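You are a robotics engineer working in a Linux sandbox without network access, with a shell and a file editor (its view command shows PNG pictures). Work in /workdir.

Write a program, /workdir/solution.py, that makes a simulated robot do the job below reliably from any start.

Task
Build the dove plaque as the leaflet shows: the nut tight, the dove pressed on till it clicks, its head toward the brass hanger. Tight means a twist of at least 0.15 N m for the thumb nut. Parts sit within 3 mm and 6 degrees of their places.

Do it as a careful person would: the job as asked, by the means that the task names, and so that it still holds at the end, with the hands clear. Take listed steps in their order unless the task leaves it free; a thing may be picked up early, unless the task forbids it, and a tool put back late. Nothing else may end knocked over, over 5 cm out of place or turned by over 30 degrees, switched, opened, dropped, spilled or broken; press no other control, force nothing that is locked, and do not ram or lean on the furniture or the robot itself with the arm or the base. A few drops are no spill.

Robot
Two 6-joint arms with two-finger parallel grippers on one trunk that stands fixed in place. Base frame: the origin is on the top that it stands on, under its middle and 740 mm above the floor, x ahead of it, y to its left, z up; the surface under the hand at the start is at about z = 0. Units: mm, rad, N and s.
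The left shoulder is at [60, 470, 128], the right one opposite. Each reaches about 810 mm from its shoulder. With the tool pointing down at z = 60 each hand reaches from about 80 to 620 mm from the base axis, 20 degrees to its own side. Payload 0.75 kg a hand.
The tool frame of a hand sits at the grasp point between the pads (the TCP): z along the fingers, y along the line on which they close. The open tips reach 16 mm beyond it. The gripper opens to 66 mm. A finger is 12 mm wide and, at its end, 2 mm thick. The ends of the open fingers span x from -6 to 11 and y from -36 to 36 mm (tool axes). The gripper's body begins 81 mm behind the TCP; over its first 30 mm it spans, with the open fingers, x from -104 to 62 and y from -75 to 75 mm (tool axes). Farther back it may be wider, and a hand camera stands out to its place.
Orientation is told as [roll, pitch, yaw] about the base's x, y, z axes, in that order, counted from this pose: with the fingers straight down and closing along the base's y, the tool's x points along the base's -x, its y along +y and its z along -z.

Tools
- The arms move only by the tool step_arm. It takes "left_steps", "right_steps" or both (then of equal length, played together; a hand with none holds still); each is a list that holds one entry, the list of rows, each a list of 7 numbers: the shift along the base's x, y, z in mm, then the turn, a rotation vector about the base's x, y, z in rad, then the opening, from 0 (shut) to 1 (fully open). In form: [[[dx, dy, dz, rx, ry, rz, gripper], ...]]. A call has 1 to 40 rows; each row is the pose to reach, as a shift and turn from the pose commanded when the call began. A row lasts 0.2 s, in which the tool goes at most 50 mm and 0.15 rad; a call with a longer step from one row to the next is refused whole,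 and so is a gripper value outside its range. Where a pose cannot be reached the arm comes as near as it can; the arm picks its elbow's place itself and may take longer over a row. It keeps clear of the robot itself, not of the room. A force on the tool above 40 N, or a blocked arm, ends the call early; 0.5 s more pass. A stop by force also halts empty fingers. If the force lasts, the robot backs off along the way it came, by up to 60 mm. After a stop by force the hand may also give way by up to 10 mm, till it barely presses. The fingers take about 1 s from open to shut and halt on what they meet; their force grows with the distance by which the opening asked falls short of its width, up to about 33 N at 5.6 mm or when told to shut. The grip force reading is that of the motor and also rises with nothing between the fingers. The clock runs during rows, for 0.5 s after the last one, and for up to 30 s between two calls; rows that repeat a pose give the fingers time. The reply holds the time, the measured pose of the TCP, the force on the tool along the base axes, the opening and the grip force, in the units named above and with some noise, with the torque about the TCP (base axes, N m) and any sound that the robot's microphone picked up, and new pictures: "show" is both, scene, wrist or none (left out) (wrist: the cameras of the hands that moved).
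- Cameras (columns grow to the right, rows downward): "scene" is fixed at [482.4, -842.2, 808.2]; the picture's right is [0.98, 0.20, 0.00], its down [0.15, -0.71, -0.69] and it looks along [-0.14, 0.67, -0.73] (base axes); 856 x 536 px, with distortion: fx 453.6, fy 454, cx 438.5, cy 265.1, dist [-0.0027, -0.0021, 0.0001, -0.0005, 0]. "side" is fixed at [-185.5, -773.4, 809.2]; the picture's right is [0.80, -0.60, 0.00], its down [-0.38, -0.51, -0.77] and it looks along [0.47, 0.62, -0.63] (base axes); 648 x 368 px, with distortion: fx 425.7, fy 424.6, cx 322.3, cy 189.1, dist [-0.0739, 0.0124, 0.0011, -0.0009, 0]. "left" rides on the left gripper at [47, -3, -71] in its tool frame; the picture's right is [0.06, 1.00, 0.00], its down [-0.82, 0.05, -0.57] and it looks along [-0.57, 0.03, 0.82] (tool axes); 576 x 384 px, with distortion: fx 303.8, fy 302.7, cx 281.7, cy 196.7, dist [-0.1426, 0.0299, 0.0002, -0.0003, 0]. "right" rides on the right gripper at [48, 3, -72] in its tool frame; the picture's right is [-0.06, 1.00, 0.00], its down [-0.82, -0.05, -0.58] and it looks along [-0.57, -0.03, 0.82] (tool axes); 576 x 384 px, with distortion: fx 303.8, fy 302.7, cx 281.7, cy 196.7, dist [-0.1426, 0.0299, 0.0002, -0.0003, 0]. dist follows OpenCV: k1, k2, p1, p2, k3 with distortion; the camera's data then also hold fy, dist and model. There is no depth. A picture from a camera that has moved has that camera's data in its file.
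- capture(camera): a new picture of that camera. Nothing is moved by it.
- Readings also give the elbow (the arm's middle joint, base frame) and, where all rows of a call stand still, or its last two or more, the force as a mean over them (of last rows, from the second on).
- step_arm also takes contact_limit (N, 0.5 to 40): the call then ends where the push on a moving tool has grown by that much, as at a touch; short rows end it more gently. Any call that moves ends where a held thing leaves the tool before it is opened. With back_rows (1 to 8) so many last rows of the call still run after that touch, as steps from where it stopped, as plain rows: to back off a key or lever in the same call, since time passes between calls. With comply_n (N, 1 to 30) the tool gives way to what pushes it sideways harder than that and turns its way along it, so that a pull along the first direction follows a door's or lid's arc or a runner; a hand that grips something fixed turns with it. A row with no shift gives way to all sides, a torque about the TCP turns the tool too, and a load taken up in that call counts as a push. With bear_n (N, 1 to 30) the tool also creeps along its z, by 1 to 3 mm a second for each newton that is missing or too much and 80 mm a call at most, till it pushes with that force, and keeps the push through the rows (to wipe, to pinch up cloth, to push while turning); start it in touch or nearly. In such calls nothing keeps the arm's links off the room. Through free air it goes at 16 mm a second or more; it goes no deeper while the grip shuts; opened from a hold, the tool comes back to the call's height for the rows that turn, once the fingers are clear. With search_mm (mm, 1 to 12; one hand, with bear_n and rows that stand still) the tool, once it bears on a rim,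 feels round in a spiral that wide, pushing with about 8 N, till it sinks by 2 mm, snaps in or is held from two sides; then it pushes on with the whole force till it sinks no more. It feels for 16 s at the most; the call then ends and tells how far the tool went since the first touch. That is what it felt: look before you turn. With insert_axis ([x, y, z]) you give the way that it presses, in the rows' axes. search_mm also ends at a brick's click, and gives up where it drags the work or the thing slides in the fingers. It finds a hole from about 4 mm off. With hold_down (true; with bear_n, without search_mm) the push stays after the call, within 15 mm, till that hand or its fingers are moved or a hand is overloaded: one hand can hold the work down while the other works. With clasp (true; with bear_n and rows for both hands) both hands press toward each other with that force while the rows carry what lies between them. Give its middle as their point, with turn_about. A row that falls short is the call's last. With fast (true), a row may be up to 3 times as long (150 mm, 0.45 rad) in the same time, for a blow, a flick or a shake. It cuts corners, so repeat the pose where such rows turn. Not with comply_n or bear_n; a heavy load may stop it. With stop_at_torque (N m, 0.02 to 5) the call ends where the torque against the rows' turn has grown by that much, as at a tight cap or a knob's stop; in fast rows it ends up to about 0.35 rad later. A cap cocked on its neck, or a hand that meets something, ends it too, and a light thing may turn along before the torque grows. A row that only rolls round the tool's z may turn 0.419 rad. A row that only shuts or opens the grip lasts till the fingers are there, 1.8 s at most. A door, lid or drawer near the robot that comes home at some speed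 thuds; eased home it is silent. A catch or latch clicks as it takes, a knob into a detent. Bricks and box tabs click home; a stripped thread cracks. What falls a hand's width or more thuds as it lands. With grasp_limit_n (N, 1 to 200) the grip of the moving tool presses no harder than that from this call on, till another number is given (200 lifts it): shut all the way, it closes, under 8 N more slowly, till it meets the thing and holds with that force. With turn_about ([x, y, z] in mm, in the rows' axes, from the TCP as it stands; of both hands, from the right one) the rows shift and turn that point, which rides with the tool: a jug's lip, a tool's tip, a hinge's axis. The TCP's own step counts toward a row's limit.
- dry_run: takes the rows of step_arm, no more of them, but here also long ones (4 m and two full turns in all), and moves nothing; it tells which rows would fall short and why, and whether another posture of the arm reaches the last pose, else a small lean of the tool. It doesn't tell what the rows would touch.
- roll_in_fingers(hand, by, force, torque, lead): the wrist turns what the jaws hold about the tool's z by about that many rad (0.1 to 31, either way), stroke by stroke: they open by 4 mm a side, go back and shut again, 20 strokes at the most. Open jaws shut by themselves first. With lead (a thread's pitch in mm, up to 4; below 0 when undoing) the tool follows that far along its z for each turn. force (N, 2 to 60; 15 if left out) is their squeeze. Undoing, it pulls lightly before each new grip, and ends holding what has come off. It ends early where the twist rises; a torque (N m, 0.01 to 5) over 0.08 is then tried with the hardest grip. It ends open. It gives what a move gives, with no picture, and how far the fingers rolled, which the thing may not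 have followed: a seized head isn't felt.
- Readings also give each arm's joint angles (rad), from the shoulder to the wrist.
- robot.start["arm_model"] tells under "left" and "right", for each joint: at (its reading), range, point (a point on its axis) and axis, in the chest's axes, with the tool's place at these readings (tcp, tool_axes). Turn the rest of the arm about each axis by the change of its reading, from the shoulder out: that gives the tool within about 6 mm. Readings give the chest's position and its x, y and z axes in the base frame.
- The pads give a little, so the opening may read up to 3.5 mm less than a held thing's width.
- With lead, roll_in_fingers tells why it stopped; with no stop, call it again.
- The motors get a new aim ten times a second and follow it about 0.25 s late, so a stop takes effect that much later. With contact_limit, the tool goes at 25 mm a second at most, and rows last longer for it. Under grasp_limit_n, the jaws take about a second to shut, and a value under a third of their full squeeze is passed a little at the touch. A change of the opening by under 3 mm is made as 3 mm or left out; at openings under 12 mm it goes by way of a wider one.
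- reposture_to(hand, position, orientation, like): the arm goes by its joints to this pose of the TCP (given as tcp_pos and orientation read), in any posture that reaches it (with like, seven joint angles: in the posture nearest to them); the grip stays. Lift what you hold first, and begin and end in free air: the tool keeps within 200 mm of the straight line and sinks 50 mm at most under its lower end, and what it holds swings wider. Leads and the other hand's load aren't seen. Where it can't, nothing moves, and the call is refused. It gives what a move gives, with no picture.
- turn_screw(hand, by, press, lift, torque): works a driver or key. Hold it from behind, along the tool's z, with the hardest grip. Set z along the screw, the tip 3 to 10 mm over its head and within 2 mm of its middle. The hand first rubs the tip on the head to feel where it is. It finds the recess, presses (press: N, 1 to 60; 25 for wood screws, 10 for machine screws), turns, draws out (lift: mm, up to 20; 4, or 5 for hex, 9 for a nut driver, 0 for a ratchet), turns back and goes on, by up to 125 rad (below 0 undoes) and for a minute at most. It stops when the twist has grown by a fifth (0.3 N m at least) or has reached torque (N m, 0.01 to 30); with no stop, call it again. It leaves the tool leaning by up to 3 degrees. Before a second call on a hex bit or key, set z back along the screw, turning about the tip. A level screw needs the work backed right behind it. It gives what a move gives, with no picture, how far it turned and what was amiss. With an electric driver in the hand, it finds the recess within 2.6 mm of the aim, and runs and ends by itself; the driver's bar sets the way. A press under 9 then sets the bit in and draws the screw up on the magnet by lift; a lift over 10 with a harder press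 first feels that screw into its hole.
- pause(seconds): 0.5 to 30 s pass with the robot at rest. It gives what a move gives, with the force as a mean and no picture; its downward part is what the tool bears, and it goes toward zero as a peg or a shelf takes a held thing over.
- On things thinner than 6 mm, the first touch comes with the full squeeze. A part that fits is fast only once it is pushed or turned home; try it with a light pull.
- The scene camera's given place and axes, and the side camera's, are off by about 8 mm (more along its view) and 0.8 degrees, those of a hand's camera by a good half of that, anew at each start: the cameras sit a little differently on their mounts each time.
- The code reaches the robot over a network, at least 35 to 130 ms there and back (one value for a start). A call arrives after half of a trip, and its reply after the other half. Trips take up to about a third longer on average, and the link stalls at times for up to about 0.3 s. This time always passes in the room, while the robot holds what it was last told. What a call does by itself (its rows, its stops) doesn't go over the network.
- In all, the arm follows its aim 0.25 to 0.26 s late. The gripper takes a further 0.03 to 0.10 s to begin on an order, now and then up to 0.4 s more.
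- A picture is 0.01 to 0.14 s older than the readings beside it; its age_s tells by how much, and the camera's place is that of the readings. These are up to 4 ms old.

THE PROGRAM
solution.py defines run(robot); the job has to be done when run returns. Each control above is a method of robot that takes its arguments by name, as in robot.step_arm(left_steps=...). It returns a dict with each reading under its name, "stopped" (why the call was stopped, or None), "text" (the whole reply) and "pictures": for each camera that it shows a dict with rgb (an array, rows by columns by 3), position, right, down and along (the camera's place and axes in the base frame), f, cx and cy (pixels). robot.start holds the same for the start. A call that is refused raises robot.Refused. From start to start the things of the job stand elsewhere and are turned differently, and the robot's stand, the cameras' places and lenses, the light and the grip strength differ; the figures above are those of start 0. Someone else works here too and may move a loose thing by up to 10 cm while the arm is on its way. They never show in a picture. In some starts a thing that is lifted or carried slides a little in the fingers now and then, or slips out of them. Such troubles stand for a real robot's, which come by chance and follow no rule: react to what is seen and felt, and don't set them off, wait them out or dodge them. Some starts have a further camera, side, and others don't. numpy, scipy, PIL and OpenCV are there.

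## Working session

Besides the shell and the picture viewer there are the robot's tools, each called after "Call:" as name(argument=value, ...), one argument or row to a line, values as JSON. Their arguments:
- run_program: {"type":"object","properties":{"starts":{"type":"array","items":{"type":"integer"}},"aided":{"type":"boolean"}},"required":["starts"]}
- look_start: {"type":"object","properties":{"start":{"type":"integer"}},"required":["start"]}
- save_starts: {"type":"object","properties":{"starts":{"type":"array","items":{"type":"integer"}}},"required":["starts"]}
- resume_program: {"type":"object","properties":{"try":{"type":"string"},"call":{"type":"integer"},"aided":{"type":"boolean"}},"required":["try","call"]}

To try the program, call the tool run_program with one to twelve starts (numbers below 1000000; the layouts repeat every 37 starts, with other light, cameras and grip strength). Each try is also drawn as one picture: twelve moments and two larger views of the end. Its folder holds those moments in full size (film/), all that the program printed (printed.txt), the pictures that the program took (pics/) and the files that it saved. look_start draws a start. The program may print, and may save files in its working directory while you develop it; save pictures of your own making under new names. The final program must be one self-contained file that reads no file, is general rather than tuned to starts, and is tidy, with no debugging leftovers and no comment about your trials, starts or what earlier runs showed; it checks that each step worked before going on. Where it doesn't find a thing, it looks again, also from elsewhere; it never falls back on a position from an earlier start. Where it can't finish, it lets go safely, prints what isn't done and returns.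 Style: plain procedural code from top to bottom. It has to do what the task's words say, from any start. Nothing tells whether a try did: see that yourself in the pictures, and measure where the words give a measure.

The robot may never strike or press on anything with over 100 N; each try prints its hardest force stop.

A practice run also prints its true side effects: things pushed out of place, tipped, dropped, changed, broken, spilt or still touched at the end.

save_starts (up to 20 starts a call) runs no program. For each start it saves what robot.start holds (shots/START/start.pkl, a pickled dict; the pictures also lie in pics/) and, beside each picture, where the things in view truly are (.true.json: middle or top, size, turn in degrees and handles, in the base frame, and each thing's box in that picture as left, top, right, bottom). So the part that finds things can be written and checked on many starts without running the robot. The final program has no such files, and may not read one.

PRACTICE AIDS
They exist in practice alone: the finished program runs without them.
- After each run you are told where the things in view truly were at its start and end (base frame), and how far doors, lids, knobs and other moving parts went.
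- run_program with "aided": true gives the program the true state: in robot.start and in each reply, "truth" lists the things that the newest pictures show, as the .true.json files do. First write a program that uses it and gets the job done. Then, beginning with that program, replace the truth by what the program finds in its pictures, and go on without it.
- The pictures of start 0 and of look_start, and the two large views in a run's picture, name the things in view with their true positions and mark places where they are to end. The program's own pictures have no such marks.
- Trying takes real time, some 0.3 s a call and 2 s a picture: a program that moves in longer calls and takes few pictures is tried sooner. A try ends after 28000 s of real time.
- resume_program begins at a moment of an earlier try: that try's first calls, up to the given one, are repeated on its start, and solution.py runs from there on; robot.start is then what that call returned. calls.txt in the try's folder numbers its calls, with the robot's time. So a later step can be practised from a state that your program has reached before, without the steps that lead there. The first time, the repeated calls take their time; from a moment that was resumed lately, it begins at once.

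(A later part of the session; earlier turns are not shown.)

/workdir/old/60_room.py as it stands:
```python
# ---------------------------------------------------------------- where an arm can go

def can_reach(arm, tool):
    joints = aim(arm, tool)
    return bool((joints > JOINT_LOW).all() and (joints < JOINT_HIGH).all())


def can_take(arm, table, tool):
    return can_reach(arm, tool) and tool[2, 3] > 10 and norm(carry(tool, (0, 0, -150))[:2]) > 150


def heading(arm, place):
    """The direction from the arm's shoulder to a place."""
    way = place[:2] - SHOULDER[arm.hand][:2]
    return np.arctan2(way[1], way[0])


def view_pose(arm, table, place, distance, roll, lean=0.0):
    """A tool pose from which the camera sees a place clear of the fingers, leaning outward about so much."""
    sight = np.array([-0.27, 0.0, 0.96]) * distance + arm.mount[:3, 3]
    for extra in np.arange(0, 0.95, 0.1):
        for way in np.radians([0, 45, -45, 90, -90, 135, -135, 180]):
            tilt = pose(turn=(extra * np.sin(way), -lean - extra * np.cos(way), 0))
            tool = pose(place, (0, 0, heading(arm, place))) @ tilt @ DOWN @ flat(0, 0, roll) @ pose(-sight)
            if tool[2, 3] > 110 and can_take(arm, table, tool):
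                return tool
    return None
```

```bash
cd /workdir && cat src/10_head.py src/20_kin.py src/30_models.py
```

```text
"""Builds the dove plaque: long rays, short rays, clamp disc, thumb nut, dove.

The arms' readings are some millimetres and degrees off, while the dovetails have half a
millimetre of play. So every part is measured with the hand cameras, by fitting a model of
its edges, and each move is reckoned from what the camera of the moving hand sees.
Units are mm, rad and N. A pose is a 4 x 4 matrix.
"""
import cv2
import numpy as np
from scipy.ndimage import gaussian_filter1d
from scipy.optimize import least_squares
from scipy.spatial.transform import Rotation

HANDS = ("left", "right")
inv = np.linalg.inv
norm = np.linalg.norm


class Record:
    """Some values kept together by name."""

    def __init__(self, **values):
        self.__dict__.update(values)


class Mishap(Exception):
    """A step has not worked and is to be tried again."""


class Lost(Mishap):
    """A thing has to be looked for before the step is tried again."""


class Unfinished(Exception):
    """The job cannot be taken any further."""


# ---------------------------------------------------------------- poses

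def pose(position=(0, 0, 0), turn=(0, 0, 0)):
    """The pose with this position and this rotation vector."""
    result = np.eye(4)
    result[:3, :3] = cv2.Rodrigues(np.array(turn, float))[0]
    result[:3, 3] = position
    return result


def flat(x, y, yaw, z=0.0):
    return pose((x, y, z), (0, 0, yaw))


def six(frame):
    """A pose as its position and rotation vector in one array."""
    return np.r_[frame[:3, 3], Rotation.from_matrix(frame[:3, :3]).as_rotvec()]


def from_six(values):
    return pose(values[:3], values[3:6])


def carry(frame, points):
    return np.asarray(points, float) @ frame[:3, :3].T + frame[:3, 3]


def yaw_of(frame):
    return np.arctan2(frame[1, 0], frame[0, 0])


def tilt_of(frame):
    return np.arccos(np.clip(abs(frame[2, 2]), 0, 1))


def levelled(frame, z=0.0):
    return flat(frame[0, 3], frame[1, 3], yaw_of(frame), z)


def shifted(frame, shift):
    return pose(shift) @ frame


def raised(frame, height):
    return shifted(frame, (0, 0, height))


def wrap(angle):
    return (angle + np.pi) % (2 * np.pi) - np.pi


def apart(first, second):
    """The level distance between two poses."""
    return norm(first[:2, 3] - second[:2, 3])


# ---------------------------------------------------------------- the arms' geometry

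SHOULDER = {"left": np.array([60.0, 470.0, 128.0]), "right": np.array([60.0, -470.0, 128.0])}
UPPER_ARM = np.array([59.55, 0.0, 300.0])
FOREARM = 300.0
HAND_LENGTH = 199.75
DOWN = np.diag([-1.0, 1.0, -1.0, 1.0])
FLANGE = np.array([[0.0, 0.0, 1.0], [0.0, 1.0, 0.0], [-1.0, 0.0, 0.0]])
JOINT_LOW = np.array([-3.0, -1.75, 0.45, -1.5, 0.15, -3.02])
JOINT_HIGH = np.array([3.0, 1.17, 3.05, 1.5, 2.16, 3.02])


def about(axis, angle):
    result = np.eye(3)
    first, second = (axis + 1) % 3, (axis + 2) % 3
    result[first, first] = result[second, second] = np.cos(angle)
    result[second, first] = np.sin(angle)
    result[first, second] = -result[second, first]
    return result


def tool_pose(hand, joints):
    upper = about(2, joints[0]) @ about(1, joints[1])
    fore = upper @ about(1, joints[2] - np.pi / 2)
    result = np.eye(4)
    result[:3, :3] = fore @ about(0, joints[3]) @ about(1, joints[4]) @ about(0, joints[5]) @ FLANGE
    result[:3, 3] = SHOULDER[hand] + upper @ UPPER_ARM + fore[:, 0] * FOREARM + result[:3, 2] * HAND_LENGTH
    return result


def joint_angles(hand, tool):
    """The elbow-up joint angles for a tool pose; beyond reach, those of the stretched arm."""
    wrist = tool[:3, 3] - tool[:3, 2] * HAND_LENGTH - SHOULDER[hand]
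    upper, crank = norm(UPPER_ARM), np.arctan2(UPPER_ARM[0], UPPER_ARM[2])
    bend = np.arccos(np.clip((wrist @ wrist - upper ** 2 - FOREARM ** 2) / (2 * upper * FOREARM), -1, 1))
    waist = np.arctan2(wrist[1], wrist[0])
    lean = np.arctan2(np.hypot(wrist[0], wrist[1]), wrist[2])
    lean -= np.arctan2(FOREARM * np.sin(bend), upper + FOREARM * np.cos(bend))
    rest = (about(2, waist) @ about(1, lean + bend - np.pi / 2)).T @ tool[:3, :3] @ FLANGE.T
    return np.array([waist, lean - crank, bend + crank, np.arctan2(rest[1, 0], -rest[2, 0]),
                     np.arccos(np.clip(rest[0, 0], -1, 1)), np.arctan2(rest[0, 1], rest[0, 2])])


def read_joints(reply, hand):
    """The joint angles of a reply, taken from its tool pose, which is told more finely."""
    tool = np.eye(4)
    tool[:3, :3] = Rotation.from_euler("xyz", reply[hand + "_orientation"]).as_matrix() @ DOWN[:3, :3]
    tool[:3, 3] = reply[hand + "_tcp_pos"]
    return joint_angles(hand, tool)


# ---------------------------------------------------------------- the parts' shapes
# A model is a list of prisms. Its origin lies on its underside: on the axis of the plate, the
# disc and the nut, under the dove's socket, and at the dovetail's end of a ray. Its x points to
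# the plate's hanger, to the dove's head and to a ray's round end.

TABLE, BLUE, WOOD, WHITE, GOLD, RED, STEEL, FINGER = range(8)
TOP_COLOUR = np.array([(130, 95, 75), (80, 140, 200), (220, 170, 110), (235, 230, 220),
                       (200, 140, 30), (205, 60, 60), (150, 150, 150), (30, 28, 26)], float)
WALL_COLOUR = TOP_COLOUR * np.array([1, 0.6, 0.45, 0.7, 0.7, 0.6, 1, 1])[:, None]

PLATE_RADIUS, PLATE_TOP, TEETH_TOP, BOLT_TOP = 94.2, 9.0, 16.5, 61.0
SLOT_END, SLOT_MOUTH = 33.8, 53.75
RAY_HEIGHT, DISC_HEIGHT, NUT_HEIGHT = 12.0, 18.0, 11.0
SLOT_ANGLE = np.pi / 6


def prism(outline, bottom, top, tone, sharp=True):
    """An upright prism over an anticlockwise outline, with points sampled along that outline.

    Only the edges of a sharp prism are fitted; the others merely hide what lies behind them.
    """
    outline = np.asarray(outline, float)
    corners, points, ways = [], [], []
    for start, end in zip(outline, np.roll(outline, -1, axis=0)):
        length = norm(end - start)
        pieces, samples = int(length / 12) + 1, int(length / 1.8) + 1
        corners += [start + (end - start) * i / pieces for i in range(pieces)]
        points += [start + (end - start) * (i + 0.7) / (samples + 0.4) for i in range(samples)]
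        ways += [(end - start) / length] * samples
    return Record(corners=np.array(corners), points=np.array(points), ways=np.array(ways),
                  bottom=bottom, top=top, tone=tone, sharp=sharp)


def ellipse(length, width, sides=48, x=0.0, first=0.0):
    angles = first + np.arange(sides) * 2 * np.pi / sides
    return np.c_[x + length * np.cos(angles), width * np.sin(angles)]


def mirrored(half):
    """The whole outline of a shape whose left half is given from its front to its back."""
    return list(half) + [(x, -y) for x, y in reversed(half) if y > 0]


def turned(outline, angle):
    return np.asarray(outline, float) @ about(2, angle)[:2, :2].T


def ray_model(length, widest, dovetail, tone):
    tip = [(widest[0] + (length - widest[0]) * np.cos(a), widest[1] * np.sin(a)) for a in np.radians([0, 30, 60, 90])]
    return [prism(mirrored(tip + dovetail), 0, RAY_HEIGHT, tone)]


def plate_model():
    slot = [(SLOT_MOUTH, -5.0), (SLOT_END, -6.95), (SLOT_END, 6.95), (SLOT_MOUTH, 5.0)]
    stripe = [(59.0, -4.1), (90.4, -4.1), (90.4, 4.1), (59.0, 4.1)]
    model = [prism(ellipse(PLATE_RADIUS, PLATE_RADIUS, 72), 0, PLATE_TOP - 0.3, BLUE)]
    model += [prism(turned(stripe, k * SLOT_ANGLE), PLATE_TOP, PLATE_TOP, GOLD if k % 2 else WHITE)
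              for k in range(12)]
    model.append(prism(np.vstack([turned(slot, k * SLOT_ANGLE) for k in range(12)]), PLATE_TOP, TEETH_TOP, WOOD))
    model.append(prism(ellipse(3, 3, 12), TEETH_TOP, BOLT_TOP, STEEL, sharp=False))
    return model


DOVE_FEATHERS = [(9.6, 0), (9.5, 11.3), (19.3, 19.5), (29.3, 31.6), (35.6, 41.7), (38.4, 48.6), (38.0, 52.0),
                 (34.4, 51.7), (25.1, 44.4), (26.1, 54.3), (24.6, 57.3), (21.3, 56.0), (14.2, 46.1),
                 (12.7, 52.2), (10.6, 54.5), (7.6, 52.6), (4.0, 43.2), (0.5, 46.3), (-2.5, 44.2), (-3.7, 35.8),
                 (-6.5, 35.7), (-8.2, 32.3), (-6.6, 24.1), (-3.6, 18.0), (1.3, 12.1), (0.3, 5.0), (-21.4, 5.8),
                 (-27.0, 10.0), (-34.1, 13.2), (-40.4, 14.7), (-45.6, 14.5), (-47.5, 11.5), (-45.6, 8.4),
                 (-51.0, 7.0), (-52.8, 3.8), (-48.4, 0)]

MODELS = {
    "plate": plate_model(),
    "long ray": ray_model(106.4, (91.6, 13.1), [(25.7, 7.15), (19.55, 4.1), (0, 6.05)], GOLD),
    "short ray": ray_model(75.2, (64.0, 10.4), [(25.9, 6.9), (19.9, 4.35), (0, 6.35)], WHITE),
    "disc": [prism(ellipse(54.5, 54.5, 64), 0, 4, RED), prism(ellipse(19.2, 19.2, 36), 4, DISC_HEIGHT, RED)],
    "nut": [prism(ellipse(13.8, 13.8, 24), 0, NUT_HEIGHT, GOLD)],
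    "dove": [prism(mirrored(DOVE_FEATHERS), 0, 5.6, WHITE),
             prism(ellipse(8.5, 8.5, 16, x=31), 6, 14, WHITE, sharp=False),
             prism(ellipse(27, 11.3, 24), 0, 17, WHITE, sharp=False)],
}

# The room that a thing takes on the table: circles along its x, each as (x, radius).
FOOTPRINTS = {
    "plate": [(0, 95)],
    "plaque": [(0, 143)],
    "long ray": [(6, 7), (20, 7), (34, 8), (49, 10), (64, 11), (79, 13), (93, 14)],
    "short ray": [(6, 7), (20, 7), (34, 8), (49, 9), (64, 11)],
    "disc": [(0, 55)],
    "nut": [(0, 14)],
    "dove": [(2, 61)],
}
```

```bash
cd /workdir && cat src/40_vision.py
```

```text
# ---------------------------------------------------------------- pictures

# A finger's outline as the hand camera sees it, in tool axes with y counted from the pad's face:
# its near edge, the corners of its tip and its far edge.
FINGER_EDGES = np.array([[(14.36, 14.9, -14.0), (8.3, 2.05, 16.0)], [(8.3, 0.25, 16.2), (-1.3, 0.0, 15.75)],
                         [(-1.3, 0.0, 15.75), (-15.7, 3.96, -24.0)]])
FINGER_COVER = np.array([(30, 70, -42), (23, 30, -38), (19, 19, -28), (15.2, 14.9, -14), (12.2, 8.5, 1), (9.3, 2, 17),
                         (9.3, -0.6, 17), (-1.8, -0.8, 17), (-8.5, 1.2, -4), (-15.7, 3.2, -24), (-24, 4, -50),
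                         (-24, 3, -80), (0, 70, -80), (25, 70, -60)])


def project(picture, points):
    """The pixels of points given in the camera's axes."""
    k1, k2, p1, p2, k3 = picture["dist"]
    depth = np.maximum(points[..., 2], 5.0)
    x, y = np.clip(points[..., 0] / depth, -3, 3), np.clip(points[..., 1] / depth, -3, 3)
    r2 = x * x + y * y
    gain = 1 + r2 * (k1 + r2 * (k2 + r2 * k3))
    return np.stack([picture["f"] * (x * gain + 2 * p1 * x * y + p2 * (r2 + 2 * x * x)) + picture["cx"],
                     picture["fy"] * (y * gain + p1 * (r2 + 2 * y * y) + 2 * p2 * x * y) + picture["cy"]], -1)


def sample(image, pixels, outside=0, smooth=True):
    """The image's values at a table of pixels."""
    pixels = pixels.astype(np.float32)
    return cv2.remap(image, pixels[..., 0], pixels[..., 1], cv2.INTER_LINEAR if smooth else cv2.INTER_NEAREST,
                     borderValue=(outside,) * 4)


def fill(image, pixels, value):
    cv2.fillPoly(image, [np.round(pixels * 16).astype(np.int32)], value, shift=4)


def camera_axes(picture):
    """The camera's pose as a picture tells it."""
    left, _, right = np.linalg.svd(np.array([picture["right"], picture["down"], picture["along"]]).T)
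    result = pose(picture["position"])
    result[:3, :3] = left @ right
    return result


def finger_mask(picture, mount, gap):
    mask = np.zeros(picture["rgb"].shape[:2], np.uint8)
    outline = np.vstack([np.linspace(a, b, 4, endpoint=False)
                         for a, b in zip(FINGER_COVER, np.roll(FINGER_COVER, -1, axis=0))])
    for side in (1, -1):
        fill(mask, project(picture, carry(inv(mount), (outline + (0, gap / 2, 0)) * (1, side, 1))), 1)
    return mask > 0


def ramp(values, zero, one):
    return np.clip((values - zero) / (one - zero), 0, 1)


def recoloured(shot, rgb):
    return Record(**{**vars(shot), "rgb": rgb})


def yellowness(shot):
    """The picture as a measure that is high on gold, whatever it mirrors and also where it glints."""
    _, green, blue = shot.rgb.transpose(2, 0, 1)
    yellow = ramp(np.log((green + 6) / (blue + 6)), 0.3, 0.9)
    return np.dstack([50 * np.minimum(yellow + ramp(green, 232, 252), 1)] * 3)


def colour_maps(shot):
    """For each tone, how much each pixel looks like it (0 to 1); under FINGER, what is hidden."""
    if shot.maps is None:
        red, green, blue = np.log(cv2.GaussianBlur(shot.rgb, (0, 0), 0.7) + 6).transpose(2, 0, 1)
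        warmth, purple = (red - blue) / 2, red + blue - 2 * green
        table = (abs(warmth - 0.31) < 0.19) & (abs(purple - 0.03) < 0.12) & (red > 4.0) & ~shot.fingers
        small = cv2.resize(np.dstack([warmth * table, purple * table, green * table, table]).astype(np.float32),
                           None, fx=0.125, fy=0.125, interpolation=cv2.INTER_AREA)
        small = cv2.GaussianBlur(small, (0, 0), 4) + 0.02 * cv2.GaussianBlur(small, (0, 0), 16)
        small += 1e-3 * np.array([0.3, 0.02, 4.55, 1], np.float32)
        near = cv2.resize(small[..., :3] / small[..., 3:], shot.fingers.shape[::-1])
        cooler, purple, brighter = near[..., 0] - warmth, purple - near[..., 1], green - near[..., 2]
        lit = ramp(red, 3.4, 3.8)
        grain = cv2.GaussianBlur(abs(cv2.GaussianBlur(green, (0, 0), 1) - cv2.GaussianBlur(green, (0, 0), 2)), (0, 0), 1.5)
        shot.maps = {
            TABLE: ramp(abs(cooler), 0.14, 0.08) * ramp(abs(purple), 0.14, 0.08) * ramp(grain, 0.016, 0.008),
            BLUE: ramp(warmth, -0.05, -0.2) * ramp(blue, 3.6, 4.0),
            WHITE: ramp(cooler, 0.06, 0.14) * ramp(brighter, 0.15, 0.35) * ramp(warmth, -0.15, -0.05),
            GOLD: ramp(purple - ramp(brighter, 0.08, 0.3) * 0.3, -0.14, -0.3) * lit * ramp(warmth, -0.1, 0.0),
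            RED: ramp(purple, 0.25, 0.5) * lit,
            FINGER: np.maximum(shot.fingers, ramp(np.maximum(red, blue) - near[..., 2], -0.3, -0.55)
                               * ramp(warmth, 0.25, 0.15)).astype(np.float32),
        }
    return shot.maps


# ---------------------------------------------------------------- fitting models to edges

def render(shot, scene):
    """Paints a scene, a list of (model, pose in the camera's axes), as labels, layer by layer from below.

    Prism number n shows as 2n + 2 on its walls and 2n + 3 on its top; 0 is the table, 1 a finger.
    """
    labels = np.zeros(shot.fingers.shape, np.uint8)
    prisms = [(part, frame) for model, frame in scene for part in model]
    floors = carry(inv(scene[0][1]), [frame[:3, 3] for _, frame in prisms])[:, 2]
    tops = np.round(floors + [part.top for part, _ in prisms], 2)
    levels = np.unique(tops)
    for below, level in zip([-np.inf, *levels], levels):
        faces = []
        for number, (part, frame) in enumerate(prisms):
            if floors[number] + part.bottom < level + 0.01 and tops[number] >= level:
                heights = np.clip(np.array([below, level]) - floors[number], part.bottom, part.top)
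                low, high = (project(shot.picture, carry(frame, np.insert(part.corners, 2, z, axis=1))) for z in heights)
                if np.ptp(heights) > 0.02:
                    walls = np.stack([low, np.roll(low, -1, axis=0), np.roll(high, -1, axis=0), high], axis=1)
                    for wall in np.round(walls * 16).astype(np.int32):
                        cv2.fillConvexPoly(labels, wall, 2 * number + 2, shift=4)
                if tops[number] == level:
                    faces.append((high, 2 * number + 3))
        for outline, label in faces:
            fill(labels, outline, label)
    labels[shot.fingers] = 1
    tones = np.array([TABLE, FINGER] + [part.tone for part, _ in prisms for _ in range(2)])
    colours = np.where((np.arange(len(tones)) % 2 == 1)[:, None], TOP_COLOUR[tones], WALL_COLOUR[tones])
    return labels, tones, colours


def edge_pixels(picture, frame, points, ways):
    """The pixels of edge points and the normals there that point out of the shape."""
    pixels = project(picture, carry(frame, points))
    along = project(picture, carry(frame, points + 0.1 * ways)) - pixels
    along /= np.maximum(norm(along, axis=1), 1e-9)[:, None]
    return pixels, np.c_[-along[:, 1], along[:, 0]]


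def visible_edges(shot, scene, numbers):
    """The edge points of some things of a scene that should show, in the first one's axes, with the change of colour there.

    The walls of gold mirror what lies before them, so their foot is of no use on blue.
    """
    labels, tones, colours = render(shot, scene)
    prisms = [(part, frame, index in numbers) for index, (model, frame) in enumerate(scene) for part in model]
    found = []
    for number, (part, frame, wanted) in enumerate(prisms):
        for z, label in ((part.top, 2 * number + 3), (part.bottom, 2 * number + 2)):
            if not (wanted and part.sharp) or (label % 2 == 0 and part.top == part.bottom):
                continue
            points, ways = np.insert(part.points, 2, z, axis=1), np.insert(part.ways, 2, 0, axis=1)
            pixels, normals = edge_pixels(shot.picture, frame, points, ways)
            around = sample(labels, pixels[:, None] + normals[:, None] * np.array([-2.6, -1.5, 1.5, 2.8])[:, None],
                            outside=1, smooth=False)
            inner, outer = around[:, 1], around[:, 2]
            use = (inner == label) & (around[:, 0] // 2 == number + 1) & (outer != label) & (outer == around[:, 3])
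            use &= (outer != 1) & (tones[outer] != STEEL) & (outer != 2 * number + 3)
            if part.tone == GOLD:
                use &= (tones[outer] != GOLD) & ((tones[outer] != BLUE) | (label % 2 == 1))
            change = colours[outer] - colours[inner]
            change /= np.maximum(norm(change, axis=1), 1e-9)[:, None]
            change[(tones[outer] == GOLD) | (part.tone == GOLD)] = 0
            own = inv(scene[numbers[0]][1]) @ frame
            found.append((carry(own, points[use]), ways[use] @ own[:3, :3].T, change[use]))
    return [np.concatenate(column) for column in zip(*found)]


def find_edges(image, pixels, normals, change, reach):
    """Looks along each normal for the edge whose colour changes as expected; gives its offset and strength."""
    steps = np.arange(-reach - 2, reach + 2.01, 0.5)
    profiles = sample(image, pixels[:, None] + normals[:, None] * steps[:, None])
    slopes = 2 * gaussian_filter1d(profiles, 1.4, axis=1, order=1)[:, 3:-3]
    steps = steps[3:-3]
    size = norm(slopes, axis=2) + 1e-6
    agreement = np.where(change.any(axis=1)[:, None], np.einsum("nsc,nc->ns", slopes, change) / size, 1)
    strength = size * ramp(agreement, -0.1, 0.4)
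    peaks = (strength[:, 1:-1] >= strength[:, :-2]) & (strength[:, 1:-1] > strength[:, 2:])
    merit = peaks * np.sqrt(strength[:, 1:-1]) * np.exp(-0.5 * (steps[1:-1] / (reach + 1)) ** 2)
    best, rows = merit.argmax(axis=1) + 1, np.arange(len(pixels))
    before, peak, after = (strength[rows, best + k] for k in (-1, 0, 1))
    offset = steps[best] + 0.25 * (before - after) / np.minimum(before - 2 * peak + after, -1e-6)
    return offset, peak * (merit.max(axis=1) > 0)


def leash(spread, pivot=(0, 0, 0)):
    """The information matrix of a pose that may be off by these shifts and turns about a pivot."""
    lever = np.eye(6)
    lever[:3, 3:] = np.cross(pivot, np.eye(3))
    return lever.T @ np.diag(1 / np.asarray(spread, float) ** 2) @ lever


def fit_edges(shot, edges, frame, prior, stiffness, reach):
    """Moves a pose, held toward a prior, till the edge points lie on the picture's edges.

    Gives the pose, the share of the points that have found their edge, and the information matrix.
    """
    points, ways, change = edges
    pixels, normals = edge_pixels(shot.picture, frame, points, ways)
    offset, strength = find_edges(shot.rgb, pixels, normals, change, reach)
    goals, weight = pixels + normals * offset[:, None], ramp(strength, 3, 9)
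    nudges = np.diag([0.01] * 3 + [0.0001] * 3)

    def misses(trial):
        return ((project(shot.picture, carry(trial, points)) - goals) * normals).sum(axis=1)

    miss = misses(frame)
    slopes = np.array([(misses(frame @ from_six(nudge)) - miss) / nudge.max() for nudge in nudges]).T
    for scale in np.geomspace(0.6 * reach, 0.2 * reach + 0.1, 6):
        trust = weight / (1 + (miss / scale) ** 2) ** 2
        information = slopes.T @ (slopes * trust[:, None])
        pull = slopes.T @ (trust * miss) + stiffness @ six(inv(prior) @ frame)
        frame = frame @ from_six(-np.linalg.solve(information + stiffness, pull))
        miss = misses(frame)
    return frame, np.mean((weight > 0.3) & (abs(miss) < 0.9)), information


def fit_thing(shot, scene, numbers, stiffness, reaches=(6, 4, 2.5, 1.5), riders=()):
    """Fits some things of a scene as one body and gives the first one's pose; the riders merely move with them."""
    scene = list(scene)
    prior = scene[numbers[0]][1]
    fit = Record(frame=prior)
    for reach in reaches:
        edges = visible_edges(shot, scene, numbers)
        if len(edges[0]) < 12:
            return Record(frame=fit.frame, share=0.0, count=0, information=np.zeros((6, 6)))
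        before = fit.frame
        fit.frame, fit.share, fit.information = fit_edges(shot, edges, before, prior, stiffness, reach)
        fit.count = int(fit.share * len(edges[0]))
        for number in {*numbers, *riders}:
            scene[number] = (scene[number][0], fit.frame @ inv(before) @ scene[number][1])
    return fit


def fit_part(shot, scene, kind, frame, stiffness, reaches=(6, 4, 2.5, 1.5)):
    """Fits a thing that lies about at a pose, before a scene. This pose and the fitted one are in the base's axes."""
    fit = fit_thing(shot, scene + [(MODELS[kind], inv(shot.camera) @ frame)], [len(scene)], stiffness, reaches)
    fit.frame = shot.camera @ fit.frame
    return fit


def find_mount(shot, nominal):
    """Where the camera sits on its hand, told by where it sees the open fingers."""
    points, ways = [], []
    for side in (1, -1):
        for (start, end), count in zip((FINGER_EDGES + (0, shot.gap / 2, 0)) * (1, side, 1), (20, 8, 20)):
            points.append(start + np.linspace(0.1, 0.9, count)[:, None] * (end - start))
            ways.append(np.tile(side * (end - start) / norm(end - start), (count, 1)))
    points, ways = np.vstack(points), np.vstack(ways)
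    frame = inv(nominal)
    normals = edge_pixels(shot.picture, frame, points, ways)[1]
    light = cv2.GaussianBlur(np.log(shot.rgb.max(axis=2) + 15), (0, 0), 2)
    shifts = np.mgrid[-10:10.1:1, -10:10.1:1, -18:18.1:2].reshape(3, -1).T
    pixels = project(shot.picture, carry(frame, points)[None] + shifts[:, None])
    rise = sample(light, pixels + normals) - sample(light, pixels - normals)
    fitted = shifted(frame, shifts[np.clip(rise, -0.1, 0.1).mean(axis=1).argmax()])
    edges = points, ways, np.full((len(points), 3), 3 ** -0.5)
    brightened = recoloured(shot, 20 * np.sqrt(shot.rgb))
    for reach in (5, 3, 1.5):
        fitted, share, _ = fit_edges(brightened, edges, fitted, frame, leash([8] * 3 + [0.004] * 3), reach)
    return inv(fitted), share


# ---------------------------------------------------------------- searching from above

def sharpness(shot, points):
    """How finely a shot resolves a level surface at these points."""
    return shot.camera[2, 3] * (100 / norm(points - shot.camera[:3, 3], axis=-1)) ** 3


def overhead(shots, tone, centre, half, step, z):
    """The plane at height z from straight above, its rows running along y: where it has a tone, and where it is seen."""
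    line = np.arange(-half, half + 1) * step
    x, y = np.meshgrid(centre[0] + line, centre[1] + line)
    plane = np.dstack([x, y, np.full_like(x, z)])
    match, seen, weight = np.zeros((3, *x.shape), np.float32)
    for shot in shots:
        maps, points = colour_maps(shot), carry(inv(shot.camera), plane).astype(np.float32)
        pixels = project(shot.picture, points)
        shown = (1 - sample(maps[FINGER], pixels, outside=1)) * (points[..., 2] > 20)
        trust = shown * sharpness(shot, plane)
        match += trust * sample(maps[tone], pixels)
        weight += trust
        seen = np.maximum(seen, shown)
    return seen * match / (weight + 1e-6), seen


def template(scene, tone, yaw, half, step, rim):
    """A scene from above as two masks, each summing to 1: where a tone shows, and a rim round that."""
    image = np.zeros((2 * half + 1,) * 2, np.uint8)
    for part, frame in sorted(((part, frame) for model, frame in scene for part in model),
                              key=lambda entry: entry[0].top + entry[1][2, 3]):
        outline = carry(flat(0, 0, yaw) @ frame, np.insert(part.corners, 2, 0, axis=1))[:, :2]
        fill(image, outline / step + half, int(part.tone == tone))
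    distance = cv2.distanceTransform(1 - image, cv2.DIST_L2, 3) * step
    around = (distance > rim[0]) & (distance <= rim[1])
    return (image / image.sum()).astype(np.float32), (around / around.sum()).astype(np.float32)


def search(shots, scene, tone, z, centre, radius, yaws, step, rim):
    """Matches a scene's plan with the pictures round a place; gives the best places as (score, pose)."""
    size = max(norm(carry(frame, np.insert(part.corners, 2, 0, axis=1))[:, :2], axis=1).max()
               for model, frame in scene for part in model if part.tone == tone)
    half, reach = int((size + rim[1]) / step) + 1, int(radius / step) + 1
    match, seen = overhead(shots, tone, centre, half + reach, step, z)
    best = np.full((2 * reach + 1,) * 2, -1, np.float32)
    best_yaw = np.zeros_like(best)
    for yaw in yaws:
        inside, around = (cv2.matchTemplate(match, mask, cv2.TM_CCORR)
                          / (0.92 * cv2.matchTemplate(seen, mask, cv2.TM_CCORR) + 0.08)
                          for mask in template(scene, tone, yaw, half, step, rim))
        better = inside - around > best
        best[better], best_yaw[better] = (inside - around)[better], yaw
    window = np.ones((2 * int(12 / step) + 1,) * 2, np.uint8)
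    rows, columns = np.nonzero((best >= cv2.dilate(best, window)) & (best > 0.15))
    places = [(best[r, c], flat(centre[0] + (c - reach) * step, centre[1] + (r - reach) * step, best_yaw[r, c]))
              for r, c in zip(rows, columns)]
    return sorted(places, key=lambda place: -place[0])
```

```bash
cd /workdir && cat src/50_arms.py src/60_room.py
```

```text
# ---------------------------------------------------------------- moving the arms
# A joint trails its command, by its load and by its friction. An arm's record keeps how far
# each command leads at present (lead) and which way each joint went last (ways).

def true_tool(arm, joints):
    """Where the tool truly is at these readings."""
    return arm.stand @ tool_pose(arm.hand, joints + arm.errors)


def aim(arm, tool):
    """The readings at which the tool truly has this pose."""
    return wrap(joint_angles(arm.hand, inv(arm.stand) @ tool) - arm.errors)


def reach_of(arm, frame):
    return norm(frame[:2, 3] - SHOULDER[arm.hand][:2])


def trail(arm, joints, ways):
    """By how much the commands have to lead for the joints to get to these readings, going these ways."""
    reach = reach_of(arm, tool_pose(arm.hand, joints)) / 1000
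    return (np.array([0, -51 * reach, -7, 0, 0, 0]) + ways * np.array([3, 3 + 35 * reach, 5, 2, 4, 2])) / 1000


def take_readings(arm, reply):
    arm.reply = reply
    arm.joints = read_joints(reply, arm.hand)
    arm.tool = true_tool(arm, arm.joints)
    arm.gap = reply[arm.hand + "_finger_gap"]


def row_count(arm, here, there, step):
    """In how many rows the joints get from here to there if the tool goes at most that far in each."""
    tools = [tool_pose(arm.hand, joints) for joints in np.linspace(here, there, 7)]
    strides = np.array([six(inv(a) @ b) for a, b in zip(tools, tools[1:])])
    return int(6 * max(norm(strides[:, :3], axis=1).max() / step, norm(strides[:, 3:], axis=1).max() / 0.14)) + 1


def as_rows(arm, commands):
    base = tool_pose(arm.hand, arm.joints + arm.lead)
    tools = [tool_pose(arm.hand, joints) for joints in commands]
    rows = [np.r_[tool[:3, 3] - base[:3, 3], six(tool @ inv(base))[3:], arm.grip].tolist() for tool in tools]
    return {arm.hand + "_steps": [rows]}


def send(arm, commands, **options):
    """Plays joint commands, each as one row or as few as will do."""
    path = []
    for here, there in zip([arm.joints + arm.lead] + commands, commands):
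        path += list(np.linspace(here, there, row_count(arm, here, there, 46) + 1)[1:])
    for first in range(0, len(path), 40):
        part = path[first:first + 40]
        take_readings(arm, arm.robot.step_arm(**as_rows(arm, part), **options))
        if arm.reply["stopped"]:
            arm.lead = np.zeros(6)
            raise Mishap(f"the {arm.hand} arm was stopped: {arm.reply['stopped']}")
        arm.lead = part[-1] - arm.joints


def move_joints(arm, stations, step=42.0):
    """Goes through a list of readings. After a long way, where the joints have got to tells their lead anew."""
    start, commands = arm.joints, []
    surplus = np.clip(arm.lead - trail(arm, start, arm.ways), -0.008, 0.008)
    for here, there in zip([start] + stations, stations):
        ways = np.where(abs(there - here) > 0.002, np.sign(there - here), arm.ways)
        leg = np.linspace(here, there, row_count(arm, here, there, step) + 1)
        for joints in leg[1:] if ways[1] == arm.ways[1] else leg:
            commands.append(joints + trail(arm, joints, ways) + surplus * np.exp(-3 * abs(joints - start).max()))
        arm.ways = ways
    send(arm, commands + commands[-1:])
    if abs(arm.joints - start).max() > 0.4:
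        usual = trail(arm, arm.joints, arm.ways)
        arm.lead = usual + np.clip(0.7 * (arm.lead - usual), -0.015, 0.015)


def move(arm, *tools, step=42.0):
    move_joints(arm, [aim(arm, tool) for tool in tools], step)


def settle(arm, joints):
    """Brings all joints but the shoulder finely to readings close by, with a dying wiggle that frees them of friction."""
    joints = np.r_[joints[0], arm.joints[1], joints[2:]]
    arm.ways = np.zeros(6)
    middle = joints + trail(arm, joints, arm.ways)
    swing = np.array([10, 0, -22, 10, 22, 10]) / 1000 * min(1, reach_of(arm, arm.tool) / 300)
    send(arm, [middle + swing * size for size in (-0.5, 0.9, -0.82, 0.74, -0.66, 0.58, -0.5, 0.42, -0.34, 0, 0)])


def hover(arm, tool, height):
    """Settles the arm about so high above a pose that the shoulder alone can then take it to."""
    joints = aim(arm, tool)
    above = joints - (0, height / reach_of(arm, tool), 0, 0, 0, 0)
    for _ in range(3):
        spare = (above[1] - arm.joints[1]) * reach_of(arm, tool)
        if not -4 < spare < 7 or abs(above - arm.joints).max() > 0.06:
            move_joints(arm, [above], step=20)
    settle(arm, joints)


def sink(arm, depth):
    """Lets the shoulder alone, which keeps the other joints as they are, take the command so much lower."""
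    ways = np.r_[arm.ways[0], np.sign(depth), arm.ways[2:]]
    start = arm.joints + arm.lead + trail(arm, arm.joints, ways) - trail(arm, arm.joints, arm.ways)
    end = start + (0, depth / reach_of(arm, arm.tool), 0, 0, 0, 0)
    arm.ways = ways
    send(arm, list(np.linspace(start, end, int(abs(depth) / 5) + 2)))


def lower(arm, depth, more=3.0):
    """Sinks the tool so far, the command by so much more at most; tells how much of the way is left."""
    goal = arm.tool[2, 3] - depth
    if depth > 0.5:
        sink(arm, depth)
    for _ in range(round(more / 1.5)):
        if arm.tool[2, 3] > goal + 0.8:
            sink(arm, 1.5)
    return arm.tool[2, 3] - goal


def turn_wrist(arm, turns):
    """Lets the wrist alone turn the command through these rotation vectors in tool axes."""
    wrist = tool_pose(arm.hand, arm.joints + arm.lead) @ pose((0, 0, -HAND_LENGTH))
    send(arm, [joint_angles(arm.hand, wrist @ pose(turn=turn) @ pose((0, 0, HAND_LENGTH))) for turn in turns])


def set_grip(arm, gap):
    arm.grip = min(1.0, gap / 66)
    send(arm, [arm.joints + arm.lead])


def make_shot(arm, picture):
    """A picture from the arm's camera with all that is known about it."""
    return Record(picture=picture, rgb=picture["rgb"].astype(np.float32), arm=arm, joints=arm.joints, gap=arm.gap,
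                  camera=arm.tool @ arm.mount, fingers=finger_mask(picture, arm.mount, arm.gap), maps=None)


def look(arm):
    return make_shot(arm, arm.robot.capture(camera=arm.hand)["pictures"][arm.hand])


def new_arm(robot, hand):
    picture = robot.start["pictures"][hand]
    arm = Record(robot=robot, hand=hand, errors=np.zeros(6), stand=np.eye(4), ways=np.zeros(6), grip=1.0, held=None)
    take_readings(arm, robot.start)
    arm.lead = trail(arm, arm.joints, arm.ways)
    arm.mount = inv(tool_pose(hand, arm.joints)) @ camera_axes(picture)
    arm.mount, share = find_mount(make_shot(arm, picture), arm.mount)
    return arm


# ---------------------------------------------------------------- where an arm can go
# Between two places an arm rises, draws in to a ring round its own foot, where nothing tall
# stands, swings round there and reaches out again.

TRAVEL_HEIGHT = 105.0
RING = 250.0
POLE_RADIUS, POLE_FOOT_RADIUS = 33.0, 52.0
LEAFLET_SLOPE, LEAFLET_HEIGHT, LEAFLET_TO_WALL = np.radians(30), 275.0, 200.0
# The hand as balls in tool axes, each as (x, y, z, radius).
HAND_BALLS = np.array([(3, 0, 0, 24), (0, 22, -45, 27), (0, -22, -45, 27), (0, 45, -100, 32), (0, -45, -100, 32),
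                       (38, 0, -85, 27), (-40, 0, -110, 35), (-78, 0, -100, 29), (-78, 0, -130, 30),
                       (0, 0, -150, 48), (0, 0, -200, 40)], float)


def inward(arm):
    """The way round, 1 or -1, in which the arm swings from straight ahead toward the middle."""
    return -np.sign(SHOULDER[arm.hand][1])


def heading(arm, place):
    """The direction from the arm's shoulder to a place."""
    way = place[:2] - SHOULDER[arm.hand][:2]
    return np.arctan2(way[1], way[0])


def polar(arm, bearing, reach, z):
    """The pose at this bearing and reach from the arm's shoulder, its x pointing outward."""
    return flat(*SHOULDER[arm.hand][:2], bearing) @ pose((reach, 0, z))


def leaflet_gap(table, points):
    """How far points are from the leaflet and from the wall behind it."""
    if table.leaflet is None:
        return np.full(len(points), np.inf)
    x, y, z = carry(inv(table.leaflet), points).T
    front = z * np.sin(LEAFLET_SLOPE) - x * np.cos(LEAFLET_SLOPE)
    return np.minimum(np.max([front, abs(y) - table.leaflet_width / 2, z - LEAFLET_HEIGHT], axis=0), LEAFLET_TO_WALL - x)


def can_take(arm, table, tool, spare=0.0):
    """Whether the joints can give the tool this pose, clear of the trunk's pole, the leaflet and the wall."""
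    joints = aim(arm, tool)
    if (joints < JOINT_LOW + spare).any() or (joints > JOINT_HIGH - spare).any():
        return False
    centres, radii = carry(tool, HAND_BALLS[:, :3]), HAND_BALLS[:, 3] + 100 * spare
    pole_gap = norm(centres[:, :2], axis=1) - np.where(centres[:, 2] < 60, POLE_FOOT_RADIUS, POLE_RADIUS)
    forearm = np.linspace(SHOULDER[arm.hand][:2], centres[-1, :2], 30)
    wrist = carry(inv(polar(arm, heading(arm, tool[:3, 3]), 0, 0)), centres[-1])
    return bool((np.minimum(pole_gap, leaflet_gap(table, centres)) > radii).all()
                and norm(forearm, axis=1).min() > POLE_RADIUS + 35 and wrist[0] > 80)


def line(arm, joints, shift):
    """The readings along a straight shift of the tool from where it is at these readings, drawn in where that is too far."""
    start, count = true_tool(arm, joints), int(norm(shift) / 60) + 1
    stations = []
    for share in np.arange(1, count + 1) / count:
        tool = shifted(start, np.multiply(shift, share))
        while aim(arm, tool)[2] < JOINT_LOW[2]:
            tool = shifted(tool, -2 * polar(arm, heading(arm, tool[:3, 3]), 0, 0)[:3, 0])
        stations.append(np.clip(joints + wrap(aim(arm, tool) - joints), JOINT_LOW, JOINT_HIGH))
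    return stations


def way_up(arm, joints):
    rise = TRAVEL_HEIGHT - true_tool(arm, joints)[2, 3]
    return [joints] + (line(arm, joints, (0, 0, rise)) if rise > 8 else [])


def way_in(arm, joints):
    middle = true_tool(arm, joints) @ pose((0, 0, -100))
    return line(arm, joints, polar(arm, heading(arm, middle[:3, 3]), RING, middle[2, 3])[:3, 3] - middle[:3, 3])


def route(arm, table, joints):
    """The readings along a safe way to these."""
    up, down = way_up(arm, arm.joints), way_up(arm, joints)
    direct = [true_tool(arm, between) for between in np.linspace(up[-1], down[-1], 11)]
    near = apart(direct[0], direct[-1]) < 160 or max(reach_of(arm, tool) for tool in direct) < RING + 40
    if not (near and all(can_take(arm, table, tool) for tool in direct[1:-1])):
        up, down = up + way_in(arm, up[-1]), down + way_in(arm, down[-1])
    return up[1:] + down[::-1]


def clears_itself(arm, table, tool):
    """Whether the robot lets the hand get to a pose close to its own body."""
    if reach_of(arm, tool) > 210 and norm(tool[:2, 3]) > 170:
        return True
    return "fall short" not in arm.robot.dry_run(**as_rows(arm, route(arm, table, aim(arm, tool))))["text"]


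def park(arm, table):
    rest = polar(arm, 0.6 * inward(arm), 210, 170) @ DOWN
    if apart(arm.tool, rest) > 30 or arm.tool[2, 3] < TRAVEL_HEIGHT:
        move_joints(arm, route(arm, table, aim(arm, rest)))


def travel(arm, table, tool, above=0.0):
    """Takes the hand to a pose, or so far above it, after the other hand has left the middle of the table."""
    if abs(arm.other.tool[1, 3]) < 330:
        park(arm.other, table)
    move_joints(arm, route(arm, table, line(arm, aim(arm, tool), (0, 0, above))[-1]))


def view_pose(arm, table, place, distance, roll, lean):
    """A tool pose from which the camera sees a place clear of the fingers, leaning outward about so much."""
    sight = np.array([-0.27, 0.0, 0.96]) * distance + arm.mount[:3, 3]
    for extra in np.arange(0, 0.95, 0.1):
        for way in np.radians([0, 180, 45, -45, 90, -90]):
            tilt = pose(turn=(extra * np.sin(way), -lean - extra * np.cos(way), 0))
            tool = pose(place, (0, 0, heading(arm, place))) @ tilt @ DOWN @ flat(0, 0, roll) @ pose(-sight)
            if tool[2, 3] > 110 and can_take(arm, table, tool, 0.1):
                return tool
    return None


def circles(kind, frame):
    """A footprint on the table, as rows of x, y and radius."""
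    along, radii = np.array(FOOTPRINTS[kind], float).T
    return np.c_[frame[:2, 3] + np.outer(along, frame[:2, 0]), radii]


def gap_between(first, second):
    return (norm(first[:, None, :2] - second[:, :2], axis=2) - first[:, 2:] - second[:, 2]).min()


def in_the_way(things, footprint, gap):
    """The things that come nearer to a footprint than that."""
    return [thing for thing in things if gap_between(footprint, circles(thing.kind, thing.frame)) < gap]


def has_room(table, footprint, gap):
    """Whether a footprint lies on the table top, that far from its edge, the leaflet and the pole."""
    edge = [cv2.pointPolygonTest(table.outline, (float(x), float(y)), True) for x, y, _ in footprint]
    room = [edge, leaflet_gap(table, footprint * (1, 1, 0)), norm(footprint[:, :2], axis=1) - POLE_FOOT_RADIUS]
    return bool((np.min(room, axis=0) > footprint[:, 2] + gap).all())
```

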